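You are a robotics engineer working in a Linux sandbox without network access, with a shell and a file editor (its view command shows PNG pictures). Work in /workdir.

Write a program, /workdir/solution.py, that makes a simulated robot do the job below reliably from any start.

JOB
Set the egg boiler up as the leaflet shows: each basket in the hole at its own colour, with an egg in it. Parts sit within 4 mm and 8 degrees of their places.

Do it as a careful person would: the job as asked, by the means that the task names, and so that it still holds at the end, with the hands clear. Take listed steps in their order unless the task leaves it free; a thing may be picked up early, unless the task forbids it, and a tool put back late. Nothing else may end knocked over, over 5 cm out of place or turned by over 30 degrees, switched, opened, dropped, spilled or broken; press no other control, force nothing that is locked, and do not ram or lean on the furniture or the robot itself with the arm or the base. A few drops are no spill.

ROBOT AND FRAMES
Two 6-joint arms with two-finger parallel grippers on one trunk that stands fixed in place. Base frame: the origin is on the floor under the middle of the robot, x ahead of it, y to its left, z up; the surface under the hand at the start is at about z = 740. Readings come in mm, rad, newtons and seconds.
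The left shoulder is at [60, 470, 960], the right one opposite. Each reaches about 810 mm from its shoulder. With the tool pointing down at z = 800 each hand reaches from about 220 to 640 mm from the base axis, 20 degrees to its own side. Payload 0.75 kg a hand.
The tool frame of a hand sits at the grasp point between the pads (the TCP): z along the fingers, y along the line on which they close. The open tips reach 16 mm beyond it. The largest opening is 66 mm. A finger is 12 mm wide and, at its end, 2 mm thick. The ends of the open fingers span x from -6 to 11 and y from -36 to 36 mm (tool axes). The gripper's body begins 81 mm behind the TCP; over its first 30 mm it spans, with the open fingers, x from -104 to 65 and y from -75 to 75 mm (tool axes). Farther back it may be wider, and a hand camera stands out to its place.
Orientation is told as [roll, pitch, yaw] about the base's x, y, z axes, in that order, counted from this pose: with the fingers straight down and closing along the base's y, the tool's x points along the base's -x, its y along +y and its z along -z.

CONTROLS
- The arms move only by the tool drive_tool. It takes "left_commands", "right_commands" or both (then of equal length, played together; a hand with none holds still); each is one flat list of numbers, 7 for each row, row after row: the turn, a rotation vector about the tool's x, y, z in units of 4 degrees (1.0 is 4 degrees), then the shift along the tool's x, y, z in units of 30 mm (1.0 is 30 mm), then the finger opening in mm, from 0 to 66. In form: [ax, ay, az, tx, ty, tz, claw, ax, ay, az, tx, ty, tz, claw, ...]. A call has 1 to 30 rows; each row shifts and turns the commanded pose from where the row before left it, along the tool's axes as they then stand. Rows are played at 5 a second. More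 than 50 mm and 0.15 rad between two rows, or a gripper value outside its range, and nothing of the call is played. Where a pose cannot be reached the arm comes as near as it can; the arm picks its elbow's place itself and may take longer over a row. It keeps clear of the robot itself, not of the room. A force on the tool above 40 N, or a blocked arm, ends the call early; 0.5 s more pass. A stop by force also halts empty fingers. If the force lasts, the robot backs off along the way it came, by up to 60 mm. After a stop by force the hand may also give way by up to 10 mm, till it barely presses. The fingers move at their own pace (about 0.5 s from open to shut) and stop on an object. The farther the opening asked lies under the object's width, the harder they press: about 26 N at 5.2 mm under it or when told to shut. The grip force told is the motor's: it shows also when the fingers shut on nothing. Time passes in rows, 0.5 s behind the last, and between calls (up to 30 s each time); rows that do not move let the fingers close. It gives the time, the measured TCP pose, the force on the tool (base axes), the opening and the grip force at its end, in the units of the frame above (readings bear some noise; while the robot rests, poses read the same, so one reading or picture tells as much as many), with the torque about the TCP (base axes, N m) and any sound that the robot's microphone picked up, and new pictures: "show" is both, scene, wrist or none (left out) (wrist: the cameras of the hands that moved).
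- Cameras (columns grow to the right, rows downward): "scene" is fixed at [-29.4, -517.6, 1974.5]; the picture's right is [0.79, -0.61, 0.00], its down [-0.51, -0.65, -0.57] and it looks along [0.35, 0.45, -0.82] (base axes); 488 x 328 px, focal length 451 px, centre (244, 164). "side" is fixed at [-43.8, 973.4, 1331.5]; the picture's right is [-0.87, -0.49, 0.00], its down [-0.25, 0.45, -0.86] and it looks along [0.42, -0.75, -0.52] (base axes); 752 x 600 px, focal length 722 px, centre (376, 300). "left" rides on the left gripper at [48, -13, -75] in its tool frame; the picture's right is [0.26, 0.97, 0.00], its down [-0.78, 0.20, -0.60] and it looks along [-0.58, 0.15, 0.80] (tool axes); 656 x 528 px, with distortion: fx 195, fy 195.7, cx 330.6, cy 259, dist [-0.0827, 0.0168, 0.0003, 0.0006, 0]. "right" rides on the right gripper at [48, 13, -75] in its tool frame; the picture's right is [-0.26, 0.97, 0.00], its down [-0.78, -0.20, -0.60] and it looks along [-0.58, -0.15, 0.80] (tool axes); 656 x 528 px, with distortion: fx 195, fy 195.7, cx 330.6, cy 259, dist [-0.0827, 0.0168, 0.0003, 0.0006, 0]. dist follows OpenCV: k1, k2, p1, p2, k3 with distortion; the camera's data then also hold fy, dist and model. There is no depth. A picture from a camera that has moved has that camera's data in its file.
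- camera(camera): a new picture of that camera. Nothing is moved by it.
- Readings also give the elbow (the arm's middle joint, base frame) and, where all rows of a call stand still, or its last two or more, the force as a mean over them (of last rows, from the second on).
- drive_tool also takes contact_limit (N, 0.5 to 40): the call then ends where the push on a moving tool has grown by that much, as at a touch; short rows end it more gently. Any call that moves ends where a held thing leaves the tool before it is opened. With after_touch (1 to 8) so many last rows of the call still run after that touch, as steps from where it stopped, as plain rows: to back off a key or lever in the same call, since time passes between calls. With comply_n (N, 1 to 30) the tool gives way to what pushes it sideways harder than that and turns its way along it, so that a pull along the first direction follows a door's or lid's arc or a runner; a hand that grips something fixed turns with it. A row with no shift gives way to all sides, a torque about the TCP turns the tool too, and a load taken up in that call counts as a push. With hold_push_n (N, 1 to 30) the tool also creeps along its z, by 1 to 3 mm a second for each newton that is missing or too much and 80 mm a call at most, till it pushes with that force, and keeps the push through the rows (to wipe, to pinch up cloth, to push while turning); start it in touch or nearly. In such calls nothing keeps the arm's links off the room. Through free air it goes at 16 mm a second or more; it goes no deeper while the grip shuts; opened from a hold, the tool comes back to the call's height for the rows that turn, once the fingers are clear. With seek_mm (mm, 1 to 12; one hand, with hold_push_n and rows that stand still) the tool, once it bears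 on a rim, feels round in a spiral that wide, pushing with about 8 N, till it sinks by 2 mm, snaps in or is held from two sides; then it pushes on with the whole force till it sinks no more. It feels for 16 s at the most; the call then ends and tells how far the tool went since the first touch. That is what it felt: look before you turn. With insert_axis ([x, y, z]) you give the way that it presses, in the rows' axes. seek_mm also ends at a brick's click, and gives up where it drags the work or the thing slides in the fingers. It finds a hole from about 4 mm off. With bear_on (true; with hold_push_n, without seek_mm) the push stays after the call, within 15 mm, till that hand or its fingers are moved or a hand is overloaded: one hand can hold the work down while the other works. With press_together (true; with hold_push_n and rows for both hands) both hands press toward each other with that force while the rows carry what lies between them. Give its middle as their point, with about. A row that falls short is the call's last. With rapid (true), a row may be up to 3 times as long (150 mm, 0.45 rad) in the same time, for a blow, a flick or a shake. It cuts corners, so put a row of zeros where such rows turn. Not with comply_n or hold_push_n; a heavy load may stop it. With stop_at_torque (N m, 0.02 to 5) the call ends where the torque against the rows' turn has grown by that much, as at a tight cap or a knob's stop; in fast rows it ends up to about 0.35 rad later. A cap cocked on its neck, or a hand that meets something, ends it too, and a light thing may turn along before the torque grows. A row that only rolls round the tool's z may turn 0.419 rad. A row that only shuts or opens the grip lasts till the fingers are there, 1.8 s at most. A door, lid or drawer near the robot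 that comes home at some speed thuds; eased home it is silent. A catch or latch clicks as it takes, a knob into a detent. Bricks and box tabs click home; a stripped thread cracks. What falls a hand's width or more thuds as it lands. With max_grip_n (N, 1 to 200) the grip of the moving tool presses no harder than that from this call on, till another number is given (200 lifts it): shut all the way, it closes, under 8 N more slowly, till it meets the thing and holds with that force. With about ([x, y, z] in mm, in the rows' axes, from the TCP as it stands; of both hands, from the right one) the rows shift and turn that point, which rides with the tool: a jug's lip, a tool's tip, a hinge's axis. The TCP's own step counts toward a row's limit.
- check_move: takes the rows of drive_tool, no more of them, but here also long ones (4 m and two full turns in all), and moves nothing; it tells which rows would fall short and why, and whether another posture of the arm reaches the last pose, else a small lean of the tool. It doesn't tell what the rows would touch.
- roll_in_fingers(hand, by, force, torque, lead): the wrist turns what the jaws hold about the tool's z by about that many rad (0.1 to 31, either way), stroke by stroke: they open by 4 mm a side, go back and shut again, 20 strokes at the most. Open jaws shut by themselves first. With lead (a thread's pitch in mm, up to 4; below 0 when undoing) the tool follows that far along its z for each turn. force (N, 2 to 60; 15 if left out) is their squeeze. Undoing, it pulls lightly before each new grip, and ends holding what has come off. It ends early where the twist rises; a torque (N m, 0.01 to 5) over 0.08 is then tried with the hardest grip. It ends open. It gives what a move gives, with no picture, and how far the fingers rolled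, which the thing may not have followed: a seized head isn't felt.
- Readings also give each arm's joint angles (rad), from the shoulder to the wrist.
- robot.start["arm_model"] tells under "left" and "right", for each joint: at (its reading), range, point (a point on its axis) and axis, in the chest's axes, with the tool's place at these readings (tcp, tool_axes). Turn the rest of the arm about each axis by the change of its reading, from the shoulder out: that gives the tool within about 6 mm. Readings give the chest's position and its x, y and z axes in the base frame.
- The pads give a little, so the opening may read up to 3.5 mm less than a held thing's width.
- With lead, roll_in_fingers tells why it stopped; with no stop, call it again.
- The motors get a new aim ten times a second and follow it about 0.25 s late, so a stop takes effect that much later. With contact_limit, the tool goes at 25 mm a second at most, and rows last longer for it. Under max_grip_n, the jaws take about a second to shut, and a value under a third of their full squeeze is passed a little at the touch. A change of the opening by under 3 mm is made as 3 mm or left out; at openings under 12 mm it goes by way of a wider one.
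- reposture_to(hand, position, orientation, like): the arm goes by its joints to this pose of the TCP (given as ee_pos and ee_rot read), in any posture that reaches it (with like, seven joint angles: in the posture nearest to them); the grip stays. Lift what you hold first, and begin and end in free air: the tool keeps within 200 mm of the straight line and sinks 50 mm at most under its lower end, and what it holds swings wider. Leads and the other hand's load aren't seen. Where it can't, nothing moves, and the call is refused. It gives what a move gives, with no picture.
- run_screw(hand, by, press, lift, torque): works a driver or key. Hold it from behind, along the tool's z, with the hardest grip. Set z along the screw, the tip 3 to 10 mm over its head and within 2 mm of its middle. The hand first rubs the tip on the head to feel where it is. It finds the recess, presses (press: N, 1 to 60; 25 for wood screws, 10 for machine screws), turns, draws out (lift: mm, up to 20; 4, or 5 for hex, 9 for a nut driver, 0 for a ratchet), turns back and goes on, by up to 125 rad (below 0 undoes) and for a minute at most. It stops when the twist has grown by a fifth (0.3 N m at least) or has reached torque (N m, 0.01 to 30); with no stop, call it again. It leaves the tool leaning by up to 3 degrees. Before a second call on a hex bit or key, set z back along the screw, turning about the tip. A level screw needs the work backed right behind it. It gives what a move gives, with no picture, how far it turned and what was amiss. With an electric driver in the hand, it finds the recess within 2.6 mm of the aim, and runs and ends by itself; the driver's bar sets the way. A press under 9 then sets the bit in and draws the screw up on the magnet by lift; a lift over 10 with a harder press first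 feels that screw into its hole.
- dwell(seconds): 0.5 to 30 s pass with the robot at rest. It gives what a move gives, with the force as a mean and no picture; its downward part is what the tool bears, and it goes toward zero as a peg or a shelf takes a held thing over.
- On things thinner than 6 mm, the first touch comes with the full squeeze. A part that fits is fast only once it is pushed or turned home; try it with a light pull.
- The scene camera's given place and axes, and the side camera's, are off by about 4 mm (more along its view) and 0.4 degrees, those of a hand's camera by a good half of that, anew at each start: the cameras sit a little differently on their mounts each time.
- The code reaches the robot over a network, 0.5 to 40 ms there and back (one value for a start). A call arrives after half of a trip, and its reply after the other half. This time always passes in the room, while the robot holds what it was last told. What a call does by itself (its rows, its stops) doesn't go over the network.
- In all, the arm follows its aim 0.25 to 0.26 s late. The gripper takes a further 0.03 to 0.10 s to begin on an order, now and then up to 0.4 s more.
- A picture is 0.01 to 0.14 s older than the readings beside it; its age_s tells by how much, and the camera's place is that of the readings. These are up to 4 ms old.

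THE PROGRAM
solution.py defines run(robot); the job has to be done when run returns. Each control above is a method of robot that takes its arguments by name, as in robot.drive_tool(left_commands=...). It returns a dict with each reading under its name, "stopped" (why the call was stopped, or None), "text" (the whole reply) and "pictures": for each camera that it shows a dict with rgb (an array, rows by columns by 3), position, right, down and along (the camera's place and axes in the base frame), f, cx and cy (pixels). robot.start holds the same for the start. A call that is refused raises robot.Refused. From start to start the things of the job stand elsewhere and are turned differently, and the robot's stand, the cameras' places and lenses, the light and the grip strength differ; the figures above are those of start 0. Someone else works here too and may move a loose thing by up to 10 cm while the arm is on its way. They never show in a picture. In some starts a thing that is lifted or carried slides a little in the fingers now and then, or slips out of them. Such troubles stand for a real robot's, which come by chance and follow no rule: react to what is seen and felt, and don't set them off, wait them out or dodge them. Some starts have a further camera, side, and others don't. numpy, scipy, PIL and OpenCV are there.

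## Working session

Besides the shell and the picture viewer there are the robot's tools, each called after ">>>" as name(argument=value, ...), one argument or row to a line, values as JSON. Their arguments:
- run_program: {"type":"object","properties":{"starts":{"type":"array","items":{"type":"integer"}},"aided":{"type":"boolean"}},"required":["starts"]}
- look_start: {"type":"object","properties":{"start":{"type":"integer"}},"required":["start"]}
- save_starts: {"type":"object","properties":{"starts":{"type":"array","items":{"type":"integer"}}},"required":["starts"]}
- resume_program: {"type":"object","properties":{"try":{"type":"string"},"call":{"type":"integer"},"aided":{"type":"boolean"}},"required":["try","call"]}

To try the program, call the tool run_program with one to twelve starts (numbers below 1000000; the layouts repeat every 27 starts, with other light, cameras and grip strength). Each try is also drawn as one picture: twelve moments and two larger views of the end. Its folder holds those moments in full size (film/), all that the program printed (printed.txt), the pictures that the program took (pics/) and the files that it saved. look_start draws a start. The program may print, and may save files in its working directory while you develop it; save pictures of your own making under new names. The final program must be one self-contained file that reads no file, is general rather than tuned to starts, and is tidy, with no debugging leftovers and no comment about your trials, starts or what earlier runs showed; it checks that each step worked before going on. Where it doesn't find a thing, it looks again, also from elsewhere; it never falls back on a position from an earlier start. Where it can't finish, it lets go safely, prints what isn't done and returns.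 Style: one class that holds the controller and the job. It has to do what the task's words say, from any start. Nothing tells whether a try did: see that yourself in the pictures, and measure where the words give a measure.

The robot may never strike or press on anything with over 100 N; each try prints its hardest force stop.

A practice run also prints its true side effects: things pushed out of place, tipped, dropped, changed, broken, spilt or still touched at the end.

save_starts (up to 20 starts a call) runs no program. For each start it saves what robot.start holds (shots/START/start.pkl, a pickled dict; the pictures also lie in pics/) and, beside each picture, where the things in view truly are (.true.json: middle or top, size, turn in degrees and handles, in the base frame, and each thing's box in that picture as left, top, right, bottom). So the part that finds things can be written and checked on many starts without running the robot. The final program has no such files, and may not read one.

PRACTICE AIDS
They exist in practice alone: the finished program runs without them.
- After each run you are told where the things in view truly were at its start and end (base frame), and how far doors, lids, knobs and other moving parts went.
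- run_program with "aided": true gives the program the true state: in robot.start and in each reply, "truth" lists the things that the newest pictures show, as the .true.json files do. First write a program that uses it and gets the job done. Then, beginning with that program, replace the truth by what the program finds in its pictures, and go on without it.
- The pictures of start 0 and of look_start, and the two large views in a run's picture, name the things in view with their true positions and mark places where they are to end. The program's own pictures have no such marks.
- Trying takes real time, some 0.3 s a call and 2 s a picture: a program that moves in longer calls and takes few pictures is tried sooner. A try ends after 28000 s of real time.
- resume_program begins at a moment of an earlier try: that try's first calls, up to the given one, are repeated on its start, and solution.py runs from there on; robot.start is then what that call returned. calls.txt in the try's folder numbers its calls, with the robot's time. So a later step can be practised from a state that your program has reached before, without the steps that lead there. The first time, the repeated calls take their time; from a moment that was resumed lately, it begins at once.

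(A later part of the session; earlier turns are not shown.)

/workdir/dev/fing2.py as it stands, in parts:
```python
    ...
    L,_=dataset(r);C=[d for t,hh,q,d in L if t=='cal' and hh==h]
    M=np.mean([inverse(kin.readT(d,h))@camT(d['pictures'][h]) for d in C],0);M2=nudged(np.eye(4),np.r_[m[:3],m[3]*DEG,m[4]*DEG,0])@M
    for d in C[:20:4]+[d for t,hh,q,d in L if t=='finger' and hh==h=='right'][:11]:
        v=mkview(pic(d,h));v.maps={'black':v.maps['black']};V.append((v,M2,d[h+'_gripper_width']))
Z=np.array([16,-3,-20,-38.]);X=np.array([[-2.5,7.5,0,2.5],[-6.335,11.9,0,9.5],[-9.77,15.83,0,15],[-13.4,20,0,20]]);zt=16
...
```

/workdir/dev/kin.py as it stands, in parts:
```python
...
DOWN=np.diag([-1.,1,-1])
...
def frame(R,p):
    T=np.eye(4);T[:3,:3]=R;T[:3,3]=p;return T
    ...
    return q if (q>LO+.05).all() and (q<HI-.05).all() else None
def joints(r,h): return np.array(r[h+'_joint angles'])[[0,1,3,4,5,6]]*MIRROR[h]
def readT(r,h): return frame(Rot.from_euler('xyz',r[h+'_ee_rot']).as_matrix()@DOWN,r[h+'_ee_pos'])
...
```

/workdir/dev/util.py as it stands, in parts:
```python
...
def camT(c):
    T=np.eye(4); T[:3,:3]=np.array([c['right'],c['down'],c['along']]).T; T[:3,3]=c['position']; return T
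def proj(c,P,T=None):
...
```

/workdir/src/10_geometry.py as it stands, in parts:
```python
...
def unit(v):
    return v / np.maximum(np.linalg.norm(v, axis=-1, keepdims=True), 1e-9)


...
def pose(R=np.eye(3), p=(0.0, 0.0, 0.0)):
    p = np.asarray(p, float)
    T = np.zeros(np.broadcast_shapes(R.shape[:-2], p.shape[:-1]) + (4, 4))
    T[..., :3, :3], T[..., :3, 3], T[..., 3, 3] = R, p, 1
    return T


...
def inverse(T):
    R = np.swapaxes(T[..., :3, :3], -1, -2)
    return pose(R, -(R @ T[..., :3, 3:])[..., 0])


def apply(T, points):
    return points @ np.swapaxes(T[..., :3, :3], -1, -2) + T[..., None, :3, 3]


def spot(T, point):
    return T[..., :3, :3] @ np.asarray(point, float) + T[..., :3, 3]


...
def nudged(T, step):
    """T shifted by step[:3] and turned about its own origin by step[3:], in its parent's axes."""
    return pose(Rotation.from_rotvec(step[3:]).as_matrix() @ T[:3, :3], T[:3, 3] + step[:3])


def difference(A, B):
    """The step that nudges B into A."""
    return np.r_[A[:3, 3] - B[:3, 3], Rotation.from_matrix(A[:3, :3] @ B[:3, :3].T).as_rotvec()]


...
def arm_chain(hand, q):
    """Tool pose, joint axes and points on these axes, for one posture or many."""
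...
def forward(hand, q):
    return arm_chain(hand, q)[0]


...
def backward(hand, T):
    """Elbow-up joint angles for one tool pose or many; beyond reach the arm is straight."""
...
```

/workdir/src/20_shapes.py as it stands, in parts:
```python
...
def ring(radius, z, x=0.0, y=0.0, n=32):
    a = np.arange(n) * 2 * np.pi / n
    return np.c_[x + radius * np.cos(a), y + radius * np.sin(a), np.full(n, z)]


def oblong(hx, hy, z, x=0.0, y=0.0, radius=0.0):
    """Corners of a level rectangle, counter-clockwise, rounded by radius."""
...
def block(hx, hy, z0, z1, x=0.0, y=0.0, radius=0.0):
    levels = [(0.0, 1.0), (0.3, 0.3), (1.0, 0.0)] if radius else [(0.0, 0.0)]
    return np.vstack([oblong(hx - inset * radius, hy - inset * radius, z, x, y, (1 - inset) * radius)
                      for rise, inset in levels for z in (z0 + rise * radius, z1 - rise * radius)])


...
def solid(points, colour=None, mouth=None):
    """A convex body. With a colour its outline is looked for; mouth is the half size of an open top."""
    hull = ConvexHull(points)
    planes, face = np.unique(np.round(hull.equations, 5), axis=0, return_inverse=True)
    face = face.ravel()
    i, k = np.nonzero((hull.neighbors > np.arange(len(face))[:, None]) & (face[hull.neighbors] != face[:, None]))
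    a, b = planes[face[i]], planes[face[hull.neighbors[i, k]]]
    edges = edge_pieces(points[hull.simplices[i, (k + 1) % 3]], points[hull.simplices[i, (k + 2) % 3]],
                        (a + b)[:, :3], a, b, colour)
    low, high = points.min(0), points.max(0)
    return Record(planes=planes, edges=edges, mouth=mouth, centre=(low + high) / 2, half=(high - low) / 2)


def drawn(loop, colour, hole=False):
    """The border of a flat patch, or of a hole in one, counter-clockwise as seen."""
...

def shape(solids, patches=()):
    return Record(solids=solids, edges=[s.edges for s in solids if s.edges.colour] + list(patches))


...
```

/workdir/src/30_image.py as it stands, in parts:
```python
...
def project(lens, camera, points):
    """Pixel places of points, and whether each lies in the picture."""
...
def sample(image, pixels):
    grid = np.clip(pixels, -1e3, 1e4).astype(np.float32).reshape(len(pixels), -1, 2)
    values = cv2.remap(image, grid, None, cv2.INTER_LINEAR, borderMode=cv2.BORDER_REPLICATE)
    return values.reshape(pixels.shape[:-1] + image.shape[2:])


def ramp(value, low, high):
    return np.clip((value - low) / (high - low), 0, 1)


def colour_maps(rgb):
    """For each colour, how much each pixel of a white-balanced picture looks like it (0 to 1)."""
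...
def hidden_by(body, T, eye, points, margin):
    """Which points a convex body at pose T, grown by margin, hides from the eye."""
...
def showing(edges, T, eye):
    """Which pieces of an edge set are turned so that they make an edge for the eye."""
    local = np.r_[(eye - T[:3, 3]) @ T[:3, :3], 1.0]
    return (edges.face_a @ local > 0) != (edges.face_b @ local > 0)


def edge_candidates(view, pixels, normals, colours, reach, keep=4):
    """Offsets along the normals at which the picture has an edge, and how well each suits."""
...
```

```bash
cd /workdir; cp src/20_shapes.py dev/20_shapes_proto.py; python3 - <<'E'
s=open('/workdir/src/20_shapes.py').read()
s=s[:s.index('def shape(')]
s=s.replace('''    return Record(planes=planes, edges=edges, mouth=mouth, centre=(low + high) / 2, half=(high - low) / 2)''',
'''    return Record(planes=planes, edges=edges, mouth=mouth, centre=(low + high) / 2, half=(high - low) / 2,
                  corners=points[hull.vertices], wire=np.vstack([points[hull.vertices], edges.middle]))''')
s+='''def turned(profile, x=0.0, y=0.0, n=32):
    return np.vstack([ring(radius, z, x, y, n) for radius, z in profile])


def walls(inner_low, inner_high, thickness):
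    """Four walls around a hollow that is given by its lower and upper rectangle."""
    inner = np.stack([inner_low, inner_high])
    corners = np.concatenate([inner, inner + thickness * np.sign(inner) * [1, 1, 0]])
    return [solid(corners[:, [k, k - 1]].reshape(-1, 3)) for k in range(4)]


def shape(solids, patches=(), bulk=None):
    """solids and patches tell how a thing looks, bulk what room it takes."""
    edges = [s.edges for s in solids if s.edges.colour] + list(patches)
    return Record(solids=solids, edges=edges, bulk=bulk or solids)


SEATS = {"red": (-1, 1), "yellow": (0, 1), "green": (1, 1), "blue": (-1, -1), "white": (0, -1), "purple": (1, -1)}
HOLE_X, HOLE_Y = 63.0, 34.0
CUP_X, CUP_Y, CUP_FLOOR = 66.0, 33.0, 3.9
BOILER_FLOOR, PAN_FLOOR, BASKET_FLOOR = 16.0, 1.5, 2.0
EGG_LENGTH, EGG_RADIUS, EGG_WAIST = 56.0, 21.5, 25.5


def boiler_shape():
    marks = [drawn(oblong(20.3, 7.4, 68.2, HOLE_X * i, 86 * j), colour) for colour, (i, j) in SEATS.items()]
    label = oblong(118, 26.5, 96.1, 0, 34.2)[:, [0, 2, 1]] * [1, -1, 1]
    bulk = walls(oblong(107, 74.5, 0), oblong(107, 74.5, 68), np.array([18, 21.5, 0]))
    return shape([solid(block(124.8, 95.7, 0.5, 68), "black", mouth=(107, 74.5))],
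                 marks + [drawn(label, "black", hole=True)], bulk)


def pan_shape():
    rim = oblong(105.3, 72.8, 69.4, radius=5)
    return shape([solid(np.vstack([oblong(101, 68.5, 0, radius=5), rim]), mouth=(105, 72.5))],
                 [drawn(rim, "steel"), drawn(oblong(97.5, 65.3, 3), "steel")],
                 walls(oblong(99.5, 67, 0), oblong(104.5, 72, 70), 1.5))


def rack_shape():
    holes = [drawn(ring(25.7, 15, HOLE_X * i, HOLE_Y * j), "steel", hole=True) for i, j in SEATS.values()]
    plate, stem = solid(block(98, 65.5, 0, 15)), solid(block(12, 2, 15, 70))
    return shape([plate, stem, solid(block(17.8, 5.8, 70, 92, radius=2), "black")],
                 holes + [drawn(oblong(98, 65.5, 15), "steel")], [plate, stem, solid(block(18, 6, 70, 92))])


def basket_shape(colour):
    profile = ((19, 0), (23.5, 4), (24.7, 10), (25, 20.5))
    stem = solid(block(5, 1, 18, 76, y=24.5))
    tab = solid(block(10.7, 5.8, 76.2, 101.7, y=29, radius=2), colour)
    return shape([solid(turned(profile), colour, mouth=(25, 25)), stem, tab], [drawn(ring(24.8, 20.5), colour)],
                 [solid(turned(profile[::2] + profile[3:], n=16)), stem, solid(block(11, 6, 76, 102, y=29))])


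def egg_shape():
    def profile(n):
        a = np.linspace(0.08, np.pi - 0.08, n)
        return np.c_[21.4 * np.sin(a) * (1 + 0.12 * np.cos(a)), EGG_LENGTH / 2 * (1 - np.cos(a))]

    return shape([solid(turned(profile(19), n=28), "egg")], bulk=[solid(turned(profile(9), n=12))])


def flat_shape():
    cups = [solid(turned(((29, 3), (25, 19)), CUP_X * i, CUP_Y * j, 16), mouth=(25, 25)) for i, j in SEATS.values()]
    return shape([solid(block(97.3, 63.3, 0, 3))] + cups, [drawn(oblong(97.3, 63.3, 3), "white")])


def leaflet_shape():
    sheet = np.array([[-210, -96, 3], [210, -96, 3], [210, 50, 263], [-210, 50, 263.0]])
    return shape([solid(np.vstack([sheet, oblong(210, 96, 0)]))], [drawn(sheet, "paper")])


SHAPES = {"boiler": boiler_shape(), "pan": pan_shape(), "rack": rack_shape(), "egg": egg_shape(),
          "flat": flat_shape(), "leaflet": leaflet_shape(), **{colour: basket_shape(colour) for colour in SEATS}}


def finger(side, sections, colour=None):
    """Part of a shut finger, from cross-sections (z, least x, most x, inner y, outer y)."""
    return solid(np.array([[x, side * y, z] for z, *xy in sections for x in xy[:2] for y in xy[2:]]), colour)


FINGER_TIP = [(16.3, -1.7, 8.0, 0.3, 2.3), (-38, -20.9, 18.7, 5.5, 27.2)]
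FINGER_ROOT = [FINGER_TIP[1], (-51, -24, 29, 4, 27.5), (-60, -23, 28, 4, 27.5), (-81, -16, 21, 4, 27.5)]
FINGERS = {side: shape([finger(side, FINGER_TIP, "black"), finger(side, FINGER_ROOT)]) for side in (-1, 1)}
PALM = [solid(block(24, 75, -112, -80)), solid(block(26, 26, -225, -112)),
        solid(np.array([[x, y, z] for x, z in ((-104, -126), (-94, -103), (-55, -120), (-20, -125), (-20, -150), (-65, -150))
                        for y in (-24.0, 24.0)]))]
LENS_BOX = {hand: solid(np.array([[x, y + dy, z] for x, z in ((24, -90), (24, -82), (56, -66), (69, -82), (53, -96))
                                  for dy in (-13.0, 13.0)]))
            for hand, y in (("left", -14), ("right", 14))}
PAD = np.array([3.0, 0.0, 9.0])


def gripper(hand, opening):
    """The bodies of a hand, each with its pose in the tool frame."""
    fingers = [(body, pose(p=(0, side * opening / 2, 0))) for side in FINGERS for body in FINGERS[side].solids]
    return fingers + [(body, np.eye(4)) for body in PALM + [LENS_BOX[hand]]]


def distance_to(body, points):
    """A lower bound of the distance from a convex body; below zero inside it."""
    planes = body.planes.astype(np.float32)
    flat = points.reshape(-1, 3).astype(np.float32)
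    return (planes[:, :3] @ flat.T + planes[:, 3:]).max(0).reshape(points.shape[:-1])


def clearance(bodies, tools, obstacles, enough, floor=TABLE):
    """For each tool pose, the least gap (up to enough) between the tool's bodies and the room."""
    least = np.full(len(tools), float(enough))
    for body, place in bodies:
        T = tools @ place
        least = np.minimum(least, apply(T, body.corners)[..., 2].min(1) - floor)
        centres, radius = spot(T, body.centre), np.linalg.norm(body.half)
        for other, where in obstacles:
            back = inverse(where)
            near = np.flatnonzero((distance_to(other, apply(back, centres)) - radius < least) & (least > -4))
            if len(near):
                relative = back @ T[near]
                gap = np.minimum(distance_to(other, apply(relative, body.corners)).min(1),
                                 distance_to(body, apply(inverse(relative), other.wire)).min(1))
                least[near] = np.minimum(least[near], gap)
    return least


'''
open('/workdir/src/20_shapes.py','w').write(s)
E
cat > src/50_belief.py <<'E'
# ------------------------------------------------------------------ the controller and the job

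ARM_DOUBT = np.r_[np.array([0.6, 0.5, 0.5, 2.5, 2.5, 2.5]) * DEG, 8, 8, 4, 0.3 * DEG, 0.3 * DEG, 0]
SAG = np.array([0, 2.5, 2.0, 15, 11, 0]) * 1e-3
FRICTION = np.array([1.0, 11, 6, 2.5, 2.5, 3]) * 1e-3


def doubt(across, height, tilt, yaw):
    """Standard deviations of a pose, from mm and degrees."""
    return np.array([across, across, height, tilt * DEG, tilt * DEG, yaw * DEG])


class Setback(Exception):
    """A step did not work out and has to be planned anew."""


class EggBoilerJob:
    """Tracks the parts and the errors of arms and cameras in one Kalman filter, and does the job."""

    def __init__(self, robot):
        self.robot = robot
        self.reading = robot.start
        self.covariance = np.zeros((0, 0))
        self.arms, self.cameras, self.things = {}, {}, {}
        for hand in HANDS:
            self.arms[hand] = Record(slot=self.add_slot(ARM_DOUBT), error=np.zeros(12), load=None, opening=66.0,
                                     goal=self.joints(hand), aim=None, drag=np.zeros(6), trim=np.zeros(6))
        for name, picture in robot.start["pictures"].items():
            mount = self.given_place(picture)
            if name in HANDS:
                mount = inverse(self.read_tool(name)) @ mount
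            spread = doubt(1.5, 2, 0.2, 0.2) if name in HANDS else doubt(5, 5, 0.4, 0.4)
            self.cameras[name] = Record(slot=self.add_slot(spread), pose=mount)
        self.jitter = Record(slot=self.add_slot(np.zeros(6)), pose=np.eye(4))
        names = ["boiler", "pan", "rack", "flat", "leaflet", *SEATS] + [f"egg {k + 1}" for k in range(len(SEATS))]
        for name in names:
            look = name.split()[0]
            self.things[name] = Record(name=name, kind="basket" if name in SEATS else look, shape=SHAPES[look],
                                       slot=self.add_slot(np.zeros(6)), pose=None, holder=None, seat=None,
                                       shown=0.0, match=0.0)

    # -------------------------------------------------------------- belief

    def add_slot(self, spread):
        size = len(self.covariance)
        self.covariance = np.pad(self.covariance, (0, len(spread)))
        self.covariance[size:, size:] = np.diag(spread ** 2)
        return slice(size, size + len(spread))

    def believe(self, item, T, spread):
        """Starts the estimate of a pose afresh."""
        item.pose = T
        self.covariance[item.slot] = self.covariance[:, item.slot] = 0
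        self.loosen(item, spread)

    def loosen(self, item, spread):
        self.covariance[item.slot, item.slot] += np.diag(spread ** 2)

    def correct(self, step):
        for arm in self.arms.values():
            arm.error = arm.error + step[arm.slot]
        for item in [*self.cameras.values(), self.jitter, *self.known()]:
            item.pose = nudged(item.pose, step[item.slot])

    def known(self, kind=None):
        return [thing for thing in self.things.values() if thing.pose is not None and kind in (None, thing.kind)]

    def where(self, thing):
        return self.tool(thing.holder) @ thing.pose if thing.holder else thing.pose

    def read_tool(self, hand):
        R = Rotation.from_euler("xyz", self.reading[hand + "_ee_rot"]).as_matrix() @ DOWN
        return pose(R, self.reading[hand + "_ee_pos"])

    def joints(self, hand):
        return np.delete(self.reading[hand + "_joint angles"], 2) * JOINT_SIGN[hand]

    def width(self, hand):
        return self.reading[hand + "_gripper_width"]

    def footing(self, hand):
        """How the whole arm stands off its nominal place."""
        shoulder = pose(p=SHOULDER[hand])
        return nudged(shoulder, self.arms[hand].error[6:]) @ inverse(shoulder)

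    def tool(self, hand, q=None):
        """The true tool pose at the joint readings q (the present ones if left out)."""
        q = self.joints(hand) if q is None else q
        return self.footing(hand) @ forward(hand, q + self.arms[hand].error[:6])

    def posture(self, hand, T):
        """The joint readings at which the tool truly has the pose T."""
        return backward(hand, inverse(self.footing(hand)) @ T) - self.arms[hand].error[:6]

    def eye(self, name):
        mount = self.cameras[name].pose
        return self.tool(name) @ self.jitter.pose @ mount if name in HANDS else mount

    # -------------------------------------------------------------- tracking

    @staticmethod
    def given_place(picture):
        axes = np.column_stack([picture["right"], picture["down"], picture["along"]])
        return pose(Rotation.from_matrix(axes).as_matrix(), picture["position"])

    def develop(self, name, picture):
        """A picture, white-balanced on the table top, with its colour maps."""
        rgb = np.asarray(picture["rgb"], np.float32)
        lens = Record(fx=picture["f"], fy=picture.get("fy", picture["f"]), cx=picture["cx"], cy=picture["cy"],
                      dist=picture.get("dist", np.zeros(5)), width=rgb.shape[1],
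                      height=rgb.shape[0] * (0.86 if name in HANDS else 1))
        grid = np.stack(np.meshgrid(np.arange(260, 800, 10), np.arange(-450, 750, 10), TABLE), -1).reshape(-1, 3)
        pixels, inside = project(lens, self.eye(name), grid)
        colours = sample(rgb, pixels)[inside]
        greenish = colours[(colours[:, 1] > 0.54 * (colours[:, 0] + colours[:, 2])) & (colours[:, 1] > 50)]
        camera = self.cameras[name]
        if len(greenish) > 100:
            camera.gain = (TABLE_RGB / np.median(greenish, 0)).astype(np.float32)
        rgb = cv2.GaussianBlur(rgb * getattr(camera, "gain", 1), (0, 0), 0.6)
        return Record(name=name, lens=lens, rgb=rgb, tone=np.sqrt(rgb + 4), maps=colour_maps(rgb))

    def scenery(self, name):
        """All that a camera may show, as (thing or None, shape, pose)."""
        items = [(thing, thing.shape, self.where(thing)) for thing in self.known()]
        for hand in HANDS:
            T = self.tool(hand) @ (self.jitter.pose if hand == name else np.eye(4))
            items = [(t, s, T @ t.pose if t and t.holder == hand else where) for t, s, where in items]
            for side, look in FINGERS.items():
                watched = hand == name and self.arms[hand].load is None
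                items.append((None, look if watched else Record(solids=look.solids, edges=[]),
                              T @ pose(p=(0, side * self.width(hand) / 2, 0))))
            if hand != name:
                items.append((None, shape(PALM + [LENS_BOX[hand]]), T))
        return items

    def in_sight(self, name, items, points, owners=-1):
        """Which points are hidden neither by the items nor by an arm. owners index into items."""
        eye = self.eye(name)[:3, 3]
        free = np.ones(len(points), bool)
        for k, (_, look, T) in enumerate(items):
            for body in look.solids:
                for chosen, margin in ((free & (owners != k), 1.5), (free & (owners == k), -0.3)):
                    if chosen.any():
                        free[chosen] = ~hidden_by(body, T, eye, points[chosen], margin)
        rays, length = unit(points - eye), np.linalg.norm(points - eye, axis=1)
        for hand in HANDS:
            bends = np.vstack([SHOULDER[hand] - 130 * UP, arm_chain(hand, self.joints(hand))[2][1:4]])
            balls = np.linspace(bends[:-1], bends[1:], 8).reshape(-1, 3) - eye
            along = rays @ balls.T
            free &= ~(((balls ** 2).sum(1) - along ** 2 < 48 ** 2) & (along > 0) & (along < length[:, None])).any(1)
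        return free

    def sensitivity(self, name, thing):
        """How the state moves a thing (None: the camera's fingers) as the camera sees it, as a twist."""
        def twist(origin, R=np.eye(3)):
            return np.block([[R, np.cross(origin, R.T).T], [np.zeros((3, 3)), R]])

        def of_arm(hand):
            G = np.zeros((6, len(self.covariance)))
            arm = self.arms[hand]
            _, axes, points = arm_chain(hand, self.joints(hand) + arm.error[:6])
            G[:, arm.slot] = np.hstack([np.vstack([np.cross(points, axes).T, axes.T]), twist(SHOULDER[hand])])
            if hand == name:
                G[:, self.jitter.slot] = twist(self.tool(hand)[:3, 3], self.tool(hand)[:3, :3])
            return G

        def of_item(item, hand):
            parent = self.tool(hand) if hand else np.eye(4)
            G = of_arm(hand) if hand else np.zeros((6, len(self.covariance)))
            G[:, item.slot] = twist((parent @ item.pose)[:3, 3], parent[:3, :3])
            return G

        moved = of_item(thing, thing.holder) if thing else of_arm(name)
        return moved - of_item(self.cameras[name], name if name in HANDS else None)

    def outline(self, view):
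        """The pieces of edge that the view should show, and how the state moves each across itself."""
        camera, items = self.eye(view.name), self.scenery(view.name)
        parts = []
        for k, (_, look, T) in enumerate(items):
            for edges in look.edges:
                on = showing(edges, T, camera[:3, 3])
                parts.append((apply(T, edges.middle[on]), edges.span[on] @ T[:3, :3].T, edges.outward[on] @ T[:3, :3].T,
                              np.full(on.sum(), k), np.full(on.sum(), edges.colour)))
        columns = [np.concatenate(column) for column in zip(*parts)]
        keep = project(view.lens, camera, columns[0])[1]
        keep[keep] = self.in_sight(view.name, items, columns[0][keep], columns[3][keep])
        points, spans, outward, owners, colours = (column[keep] for column in columns)
        pixels = project(view.lens, camera, points)[0]
        slopes = np.stack([project(view.lens, camera, points + 0.01 * axis)[0] - pixels for axis in np.eye(3)], -1) / 0.01
        tangents = np.einsum("nij,nj->ni", slopes, spans)
        normals = unit(tangents)[:, ::-1] * [1, -1]
        normals *= np.sign(np.einsum("ni,nij,nj->n", normals, slopes, outward))[:, None]
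        pulls = np.einsum("ni,nij->nj", normals, slopes)
        rows = np.zeros((len(points), len(self.covariance)))
        for k in set(owners):
            own = owners == k
            rows[own] = np.c_[pulls[own], np.cross(points[own], pulls[own])] @ self.sensitivity(view.name, items[k][0])
        return Record(pixels=pixels, normals=normals, colours=colours, rows=rows, owners=owners,
                      weights=np.minimum(1, np.linalg.norm(tangents, axis=1) / 5))

    def track(self, view):
        """Fits the belief to the edges in a view. Notes for each thing how much of it shows, and how well."""
        self.believe(self.jitter, np.eye(4), doubt(0.4, 0.4, 0.1, 0.1))
        things = self.known()
        for thing in things:
            thing.shown = thing.match = 0.0
        prior, total = self.covariance, np.zeros(len(self.covariance))
        trust = np.ones(len(things) + 6)
        for wide, narrow in ((1.0, 0.2), (0.3, 0.05), (0.05, 0.01)):
            edges = self.outline(view)
            if len(edges.pixels) < 5:
                return
            spread = np.sqrt(np.maximum(((edges.rows @ prior) * edges.rows).sum(1), 0))
            reach = int(np.clip(2.5 * wide * spread.max(), 4, 28))
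            offsets, quality = edge_candidates(view, edges.pixels, edges.normals, edges.colours, reach)
            step = np.zeros_like(total)
            for share in np.geomspace(wide, narrow, 7):
                blur = np.hypot(np.minimum(share * spread, 15), 1.0 + share)
                votes = quality * np.exp(-0.5 * ((offsets - (edges.rows @ step)[:, None]) / blur[:, None]) ** 2)
                found = votes.sum(1) / (votes.sum(1) + 0.15)
                measured = (votes * offsets).sum(1) / (votes.sum(1) + 1e-12) + edges.rows @ total
                weighted = edges.rows.T * (found * edges.weights * trust[edges.owners] / blur ** 2)
                posterior = np.linalg.solve(np.eye(len(prior)) + prior @ (weighted @ edges.rows), prior)
                step = posterior @ (weighted @ measured) - total
            self.correct(step)
            total += step
            for k, thing in enumerate(things):
                weights = edges.weights * (edges.owners == k)
                thing.shown, thing.match = weights.sum(), weights @ found / (weights.sum() + 1e-9)
                trust[k] = ramp(thing.match, 0.15, 0.35)
        self.covariance = (posterior + posterior.T) / 2
        view.edges, view.found = edges, found

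E
cat > src/60_motion.py <<'E'
    # -------------------------------------------------------------- moving

    def sag(self, hand, q):
        """How far gravity pulls each joint beyond its command."""
        T, axes, points = arm_chain(hand, q)
        load = self.arms[hand].load
        masses = [(0.8, 0.3 * points[1] + 0.7 * points[2], 2), (0.73, 0.38 * points[2] + 0.62 * points[3], 3),
                  (0.8, spot(T, (-8, 0, -110)), 6)]
        torque = np.zeros(6)
        for mass, centre, n in masses:
            torque[:n] += (np.cross(centre - points[:n], -9.81e-3 * mass * UP) * axes[:n]).sum(1)
        return SAG * torque

    def anchor(self, hand):
        """Makes the arm's commanded pose known by commanding a pose outright."""
        arm = self.arms[hand]
        arm.goal, arm.trim = self.joints(hand), np.zeros(6)
        arm.aim = arm.goal - self.sag(hand, arm.goal)
        T = forward(hand, arm.aim)
        self.reading = self.robot.reposture_to(
            hand=hand, position=T[:3, 3].tolist(), like=np.insert(arm.aim * JOINT_SIGN[hand], 2, 0).tolist(),
            orientation=Rotation.from_matrix(T[:3, :3] @ DOWN).as_euler("xyz").tolist())

    def play(self, hand, aims, **options):
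        """Commands these postures, one a row."""
        arm, rows = self.arms[hand], []
        for aim in aims:
            step = difference(inverse(forward(hand, arm.aim)) @ forward(hand, aim), np.eye(4))
            count = int(max(np.linalg.norm(step[:3]) / 48, np.linalg.norm(step[3:]) / 0.145)) + 1
            poses = forward(hand, np.linspace(arm.aim, aim, count + 1))
            for move in inverse(poses[:-1]) @ poses[1:]:
                step = difference(move, np.eye(4))
                rows.append([*step[3:] / (4 * DEG), *step[:3] / 30, arm.opening])
            arm.aim = aim
        for first in range(0, len(rows), 30):
            commands = {hand + "_commands": np.ravel(rows[first:first + 30]).tolist()}
            self.reading = self.robot.drive_tool(**commands, **options)
            if self.reading["stopped"] or "out of reach" in self.reading["text"]:
                print("STOP", self.reading["text"])
                raise Setback("stopped")

    def follow(self, hand, postures, **options):
        """Leads the arm through postures, making up for its sag and its friction."""
        arm, aims = self.arms[hand], []
        for q in postures:
            arm.drag = np.clip(arm.drag + (q - arm.goal) / 0.006, -1, 1)
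            arm.trim = arm.trim * np.exp(-np.abs(q - arm.goal).max() / 0.5)
            arm.goal = q
            aims.append(q - self.sag(hand, q) + FRICTION * arm.drag + arm.trim)
        self.play(hand, aims, **options)

    def line(self, hand, target, stride):
        """Postures that lead the tool straight to the target, slowing at the end."""
        start = self.tool(hand, self.arms[hand].goal)
        step = difference(target, start)
        count = int(1.4 * max(np.linalg.norm(step[:3]) / stride, np.linalg.norm(step[3:]) / 0.12)) + 1
        shares = np.sin(np.linspace(0, np.pi / 2, count + 1)[1:]) ** 1.5
        return self.posture(hand, np.array([nudged(start, share * step) for share in shares]))

    def settle(self, hand, target, across=1.0, height=1.5, tries=6):
        """Trims the command until the fingertips are at the target. Tells how far off they are."""
        arm = self.arms[hand]
        for _ in range(tries):
            off = difference(target, self.tool(hand))
            if np.hypot(*off[:2]) < across and abs(off[2]) < height and np.linalg.norm(off[3:]) < across * DEG:
                break
            goal = self.posture(hand, target)
            arm.trim = arm.trim + 0.7 * (arm.goal - self.joints(hand))
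            self.follow(hand, [goal])
        return difference(target, self.tool(hand))

    def grip(self, hand, opening, rows=3, **options):
        arm = self.arms[hand]
        arm.opening = float(opening)
        self.play(hand, [arm.aim] * rows, **options)

    def look(self, name):
        view = self.develop(name, self.robot.camera(camera=name)["pictures"][name])
        self.track(view)
        return view

E
python3 - <<'E'
import json,glob
for s in (3,5,6,11,15,16,18,22,23):
    print(s,{(tuple(t['centre']),t['yaw'],t['tilt'],tuple(t['foot_top_z'])) for f in glob.glob(f'/workdir/shots/{s}/pics/*.true.json') for t in json.load(open(f))['things'] if t['tilt']>0})
print({(s,t['name'],t['tilt']) for s in range(27) for f in glob.glob(f'/workdir/shots/{s}/pics/*.true.json') for t in json.load(open(f))['things'] if 0<t['tilt']<50})
E
```

```text
3 {((630.0, -62.0, 768.0), 83.0, 2, (739.0, 797.0)), ((605.0, 68.0, 763.0), -149.0, 63, (724.0, 803.0))}
5 {((438.0, 35.0, 764.0), -157.0, 58, (727.0, 801.0))}
6 {((612.0, -287.0, 761.0), -2.0, 97, (731.0, 790.0))}
11 {((613.0, -178.0, 761.0), -89.0, 97, (732.0, 790.0))}
15 {((544.0, 0.0, 761.0), 7.0, 97, (731.0, 790.0))}
16 {((488.0, 116.0, 761.0), -177.0, 97, (727.0, 794.0))}
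18 {((430.0, -12.0, 761.0), 86.0, 97, (731.0, 790.0)), ((442.0, 95.0, 761.0), 62.0, 97, (731.0, 790.0)), ((442.0, -127.0, 761.0), 99.0, 97, (731.0, 790.0))}
22 {((646.0, 78.0, 762.0), -109.0, 82, (732.0, 792.0)), ((658.0, -59.0, 761.0), 45.0, 97, (731.0, 790.0))}
23 {((409.0, 5.0, 761.0), -129.0, 97, (727.0, 794.0))}
{(10, 'brown egg', 2), (7, 'brown egg', 1), (3, 'brown egg', 2)}
```

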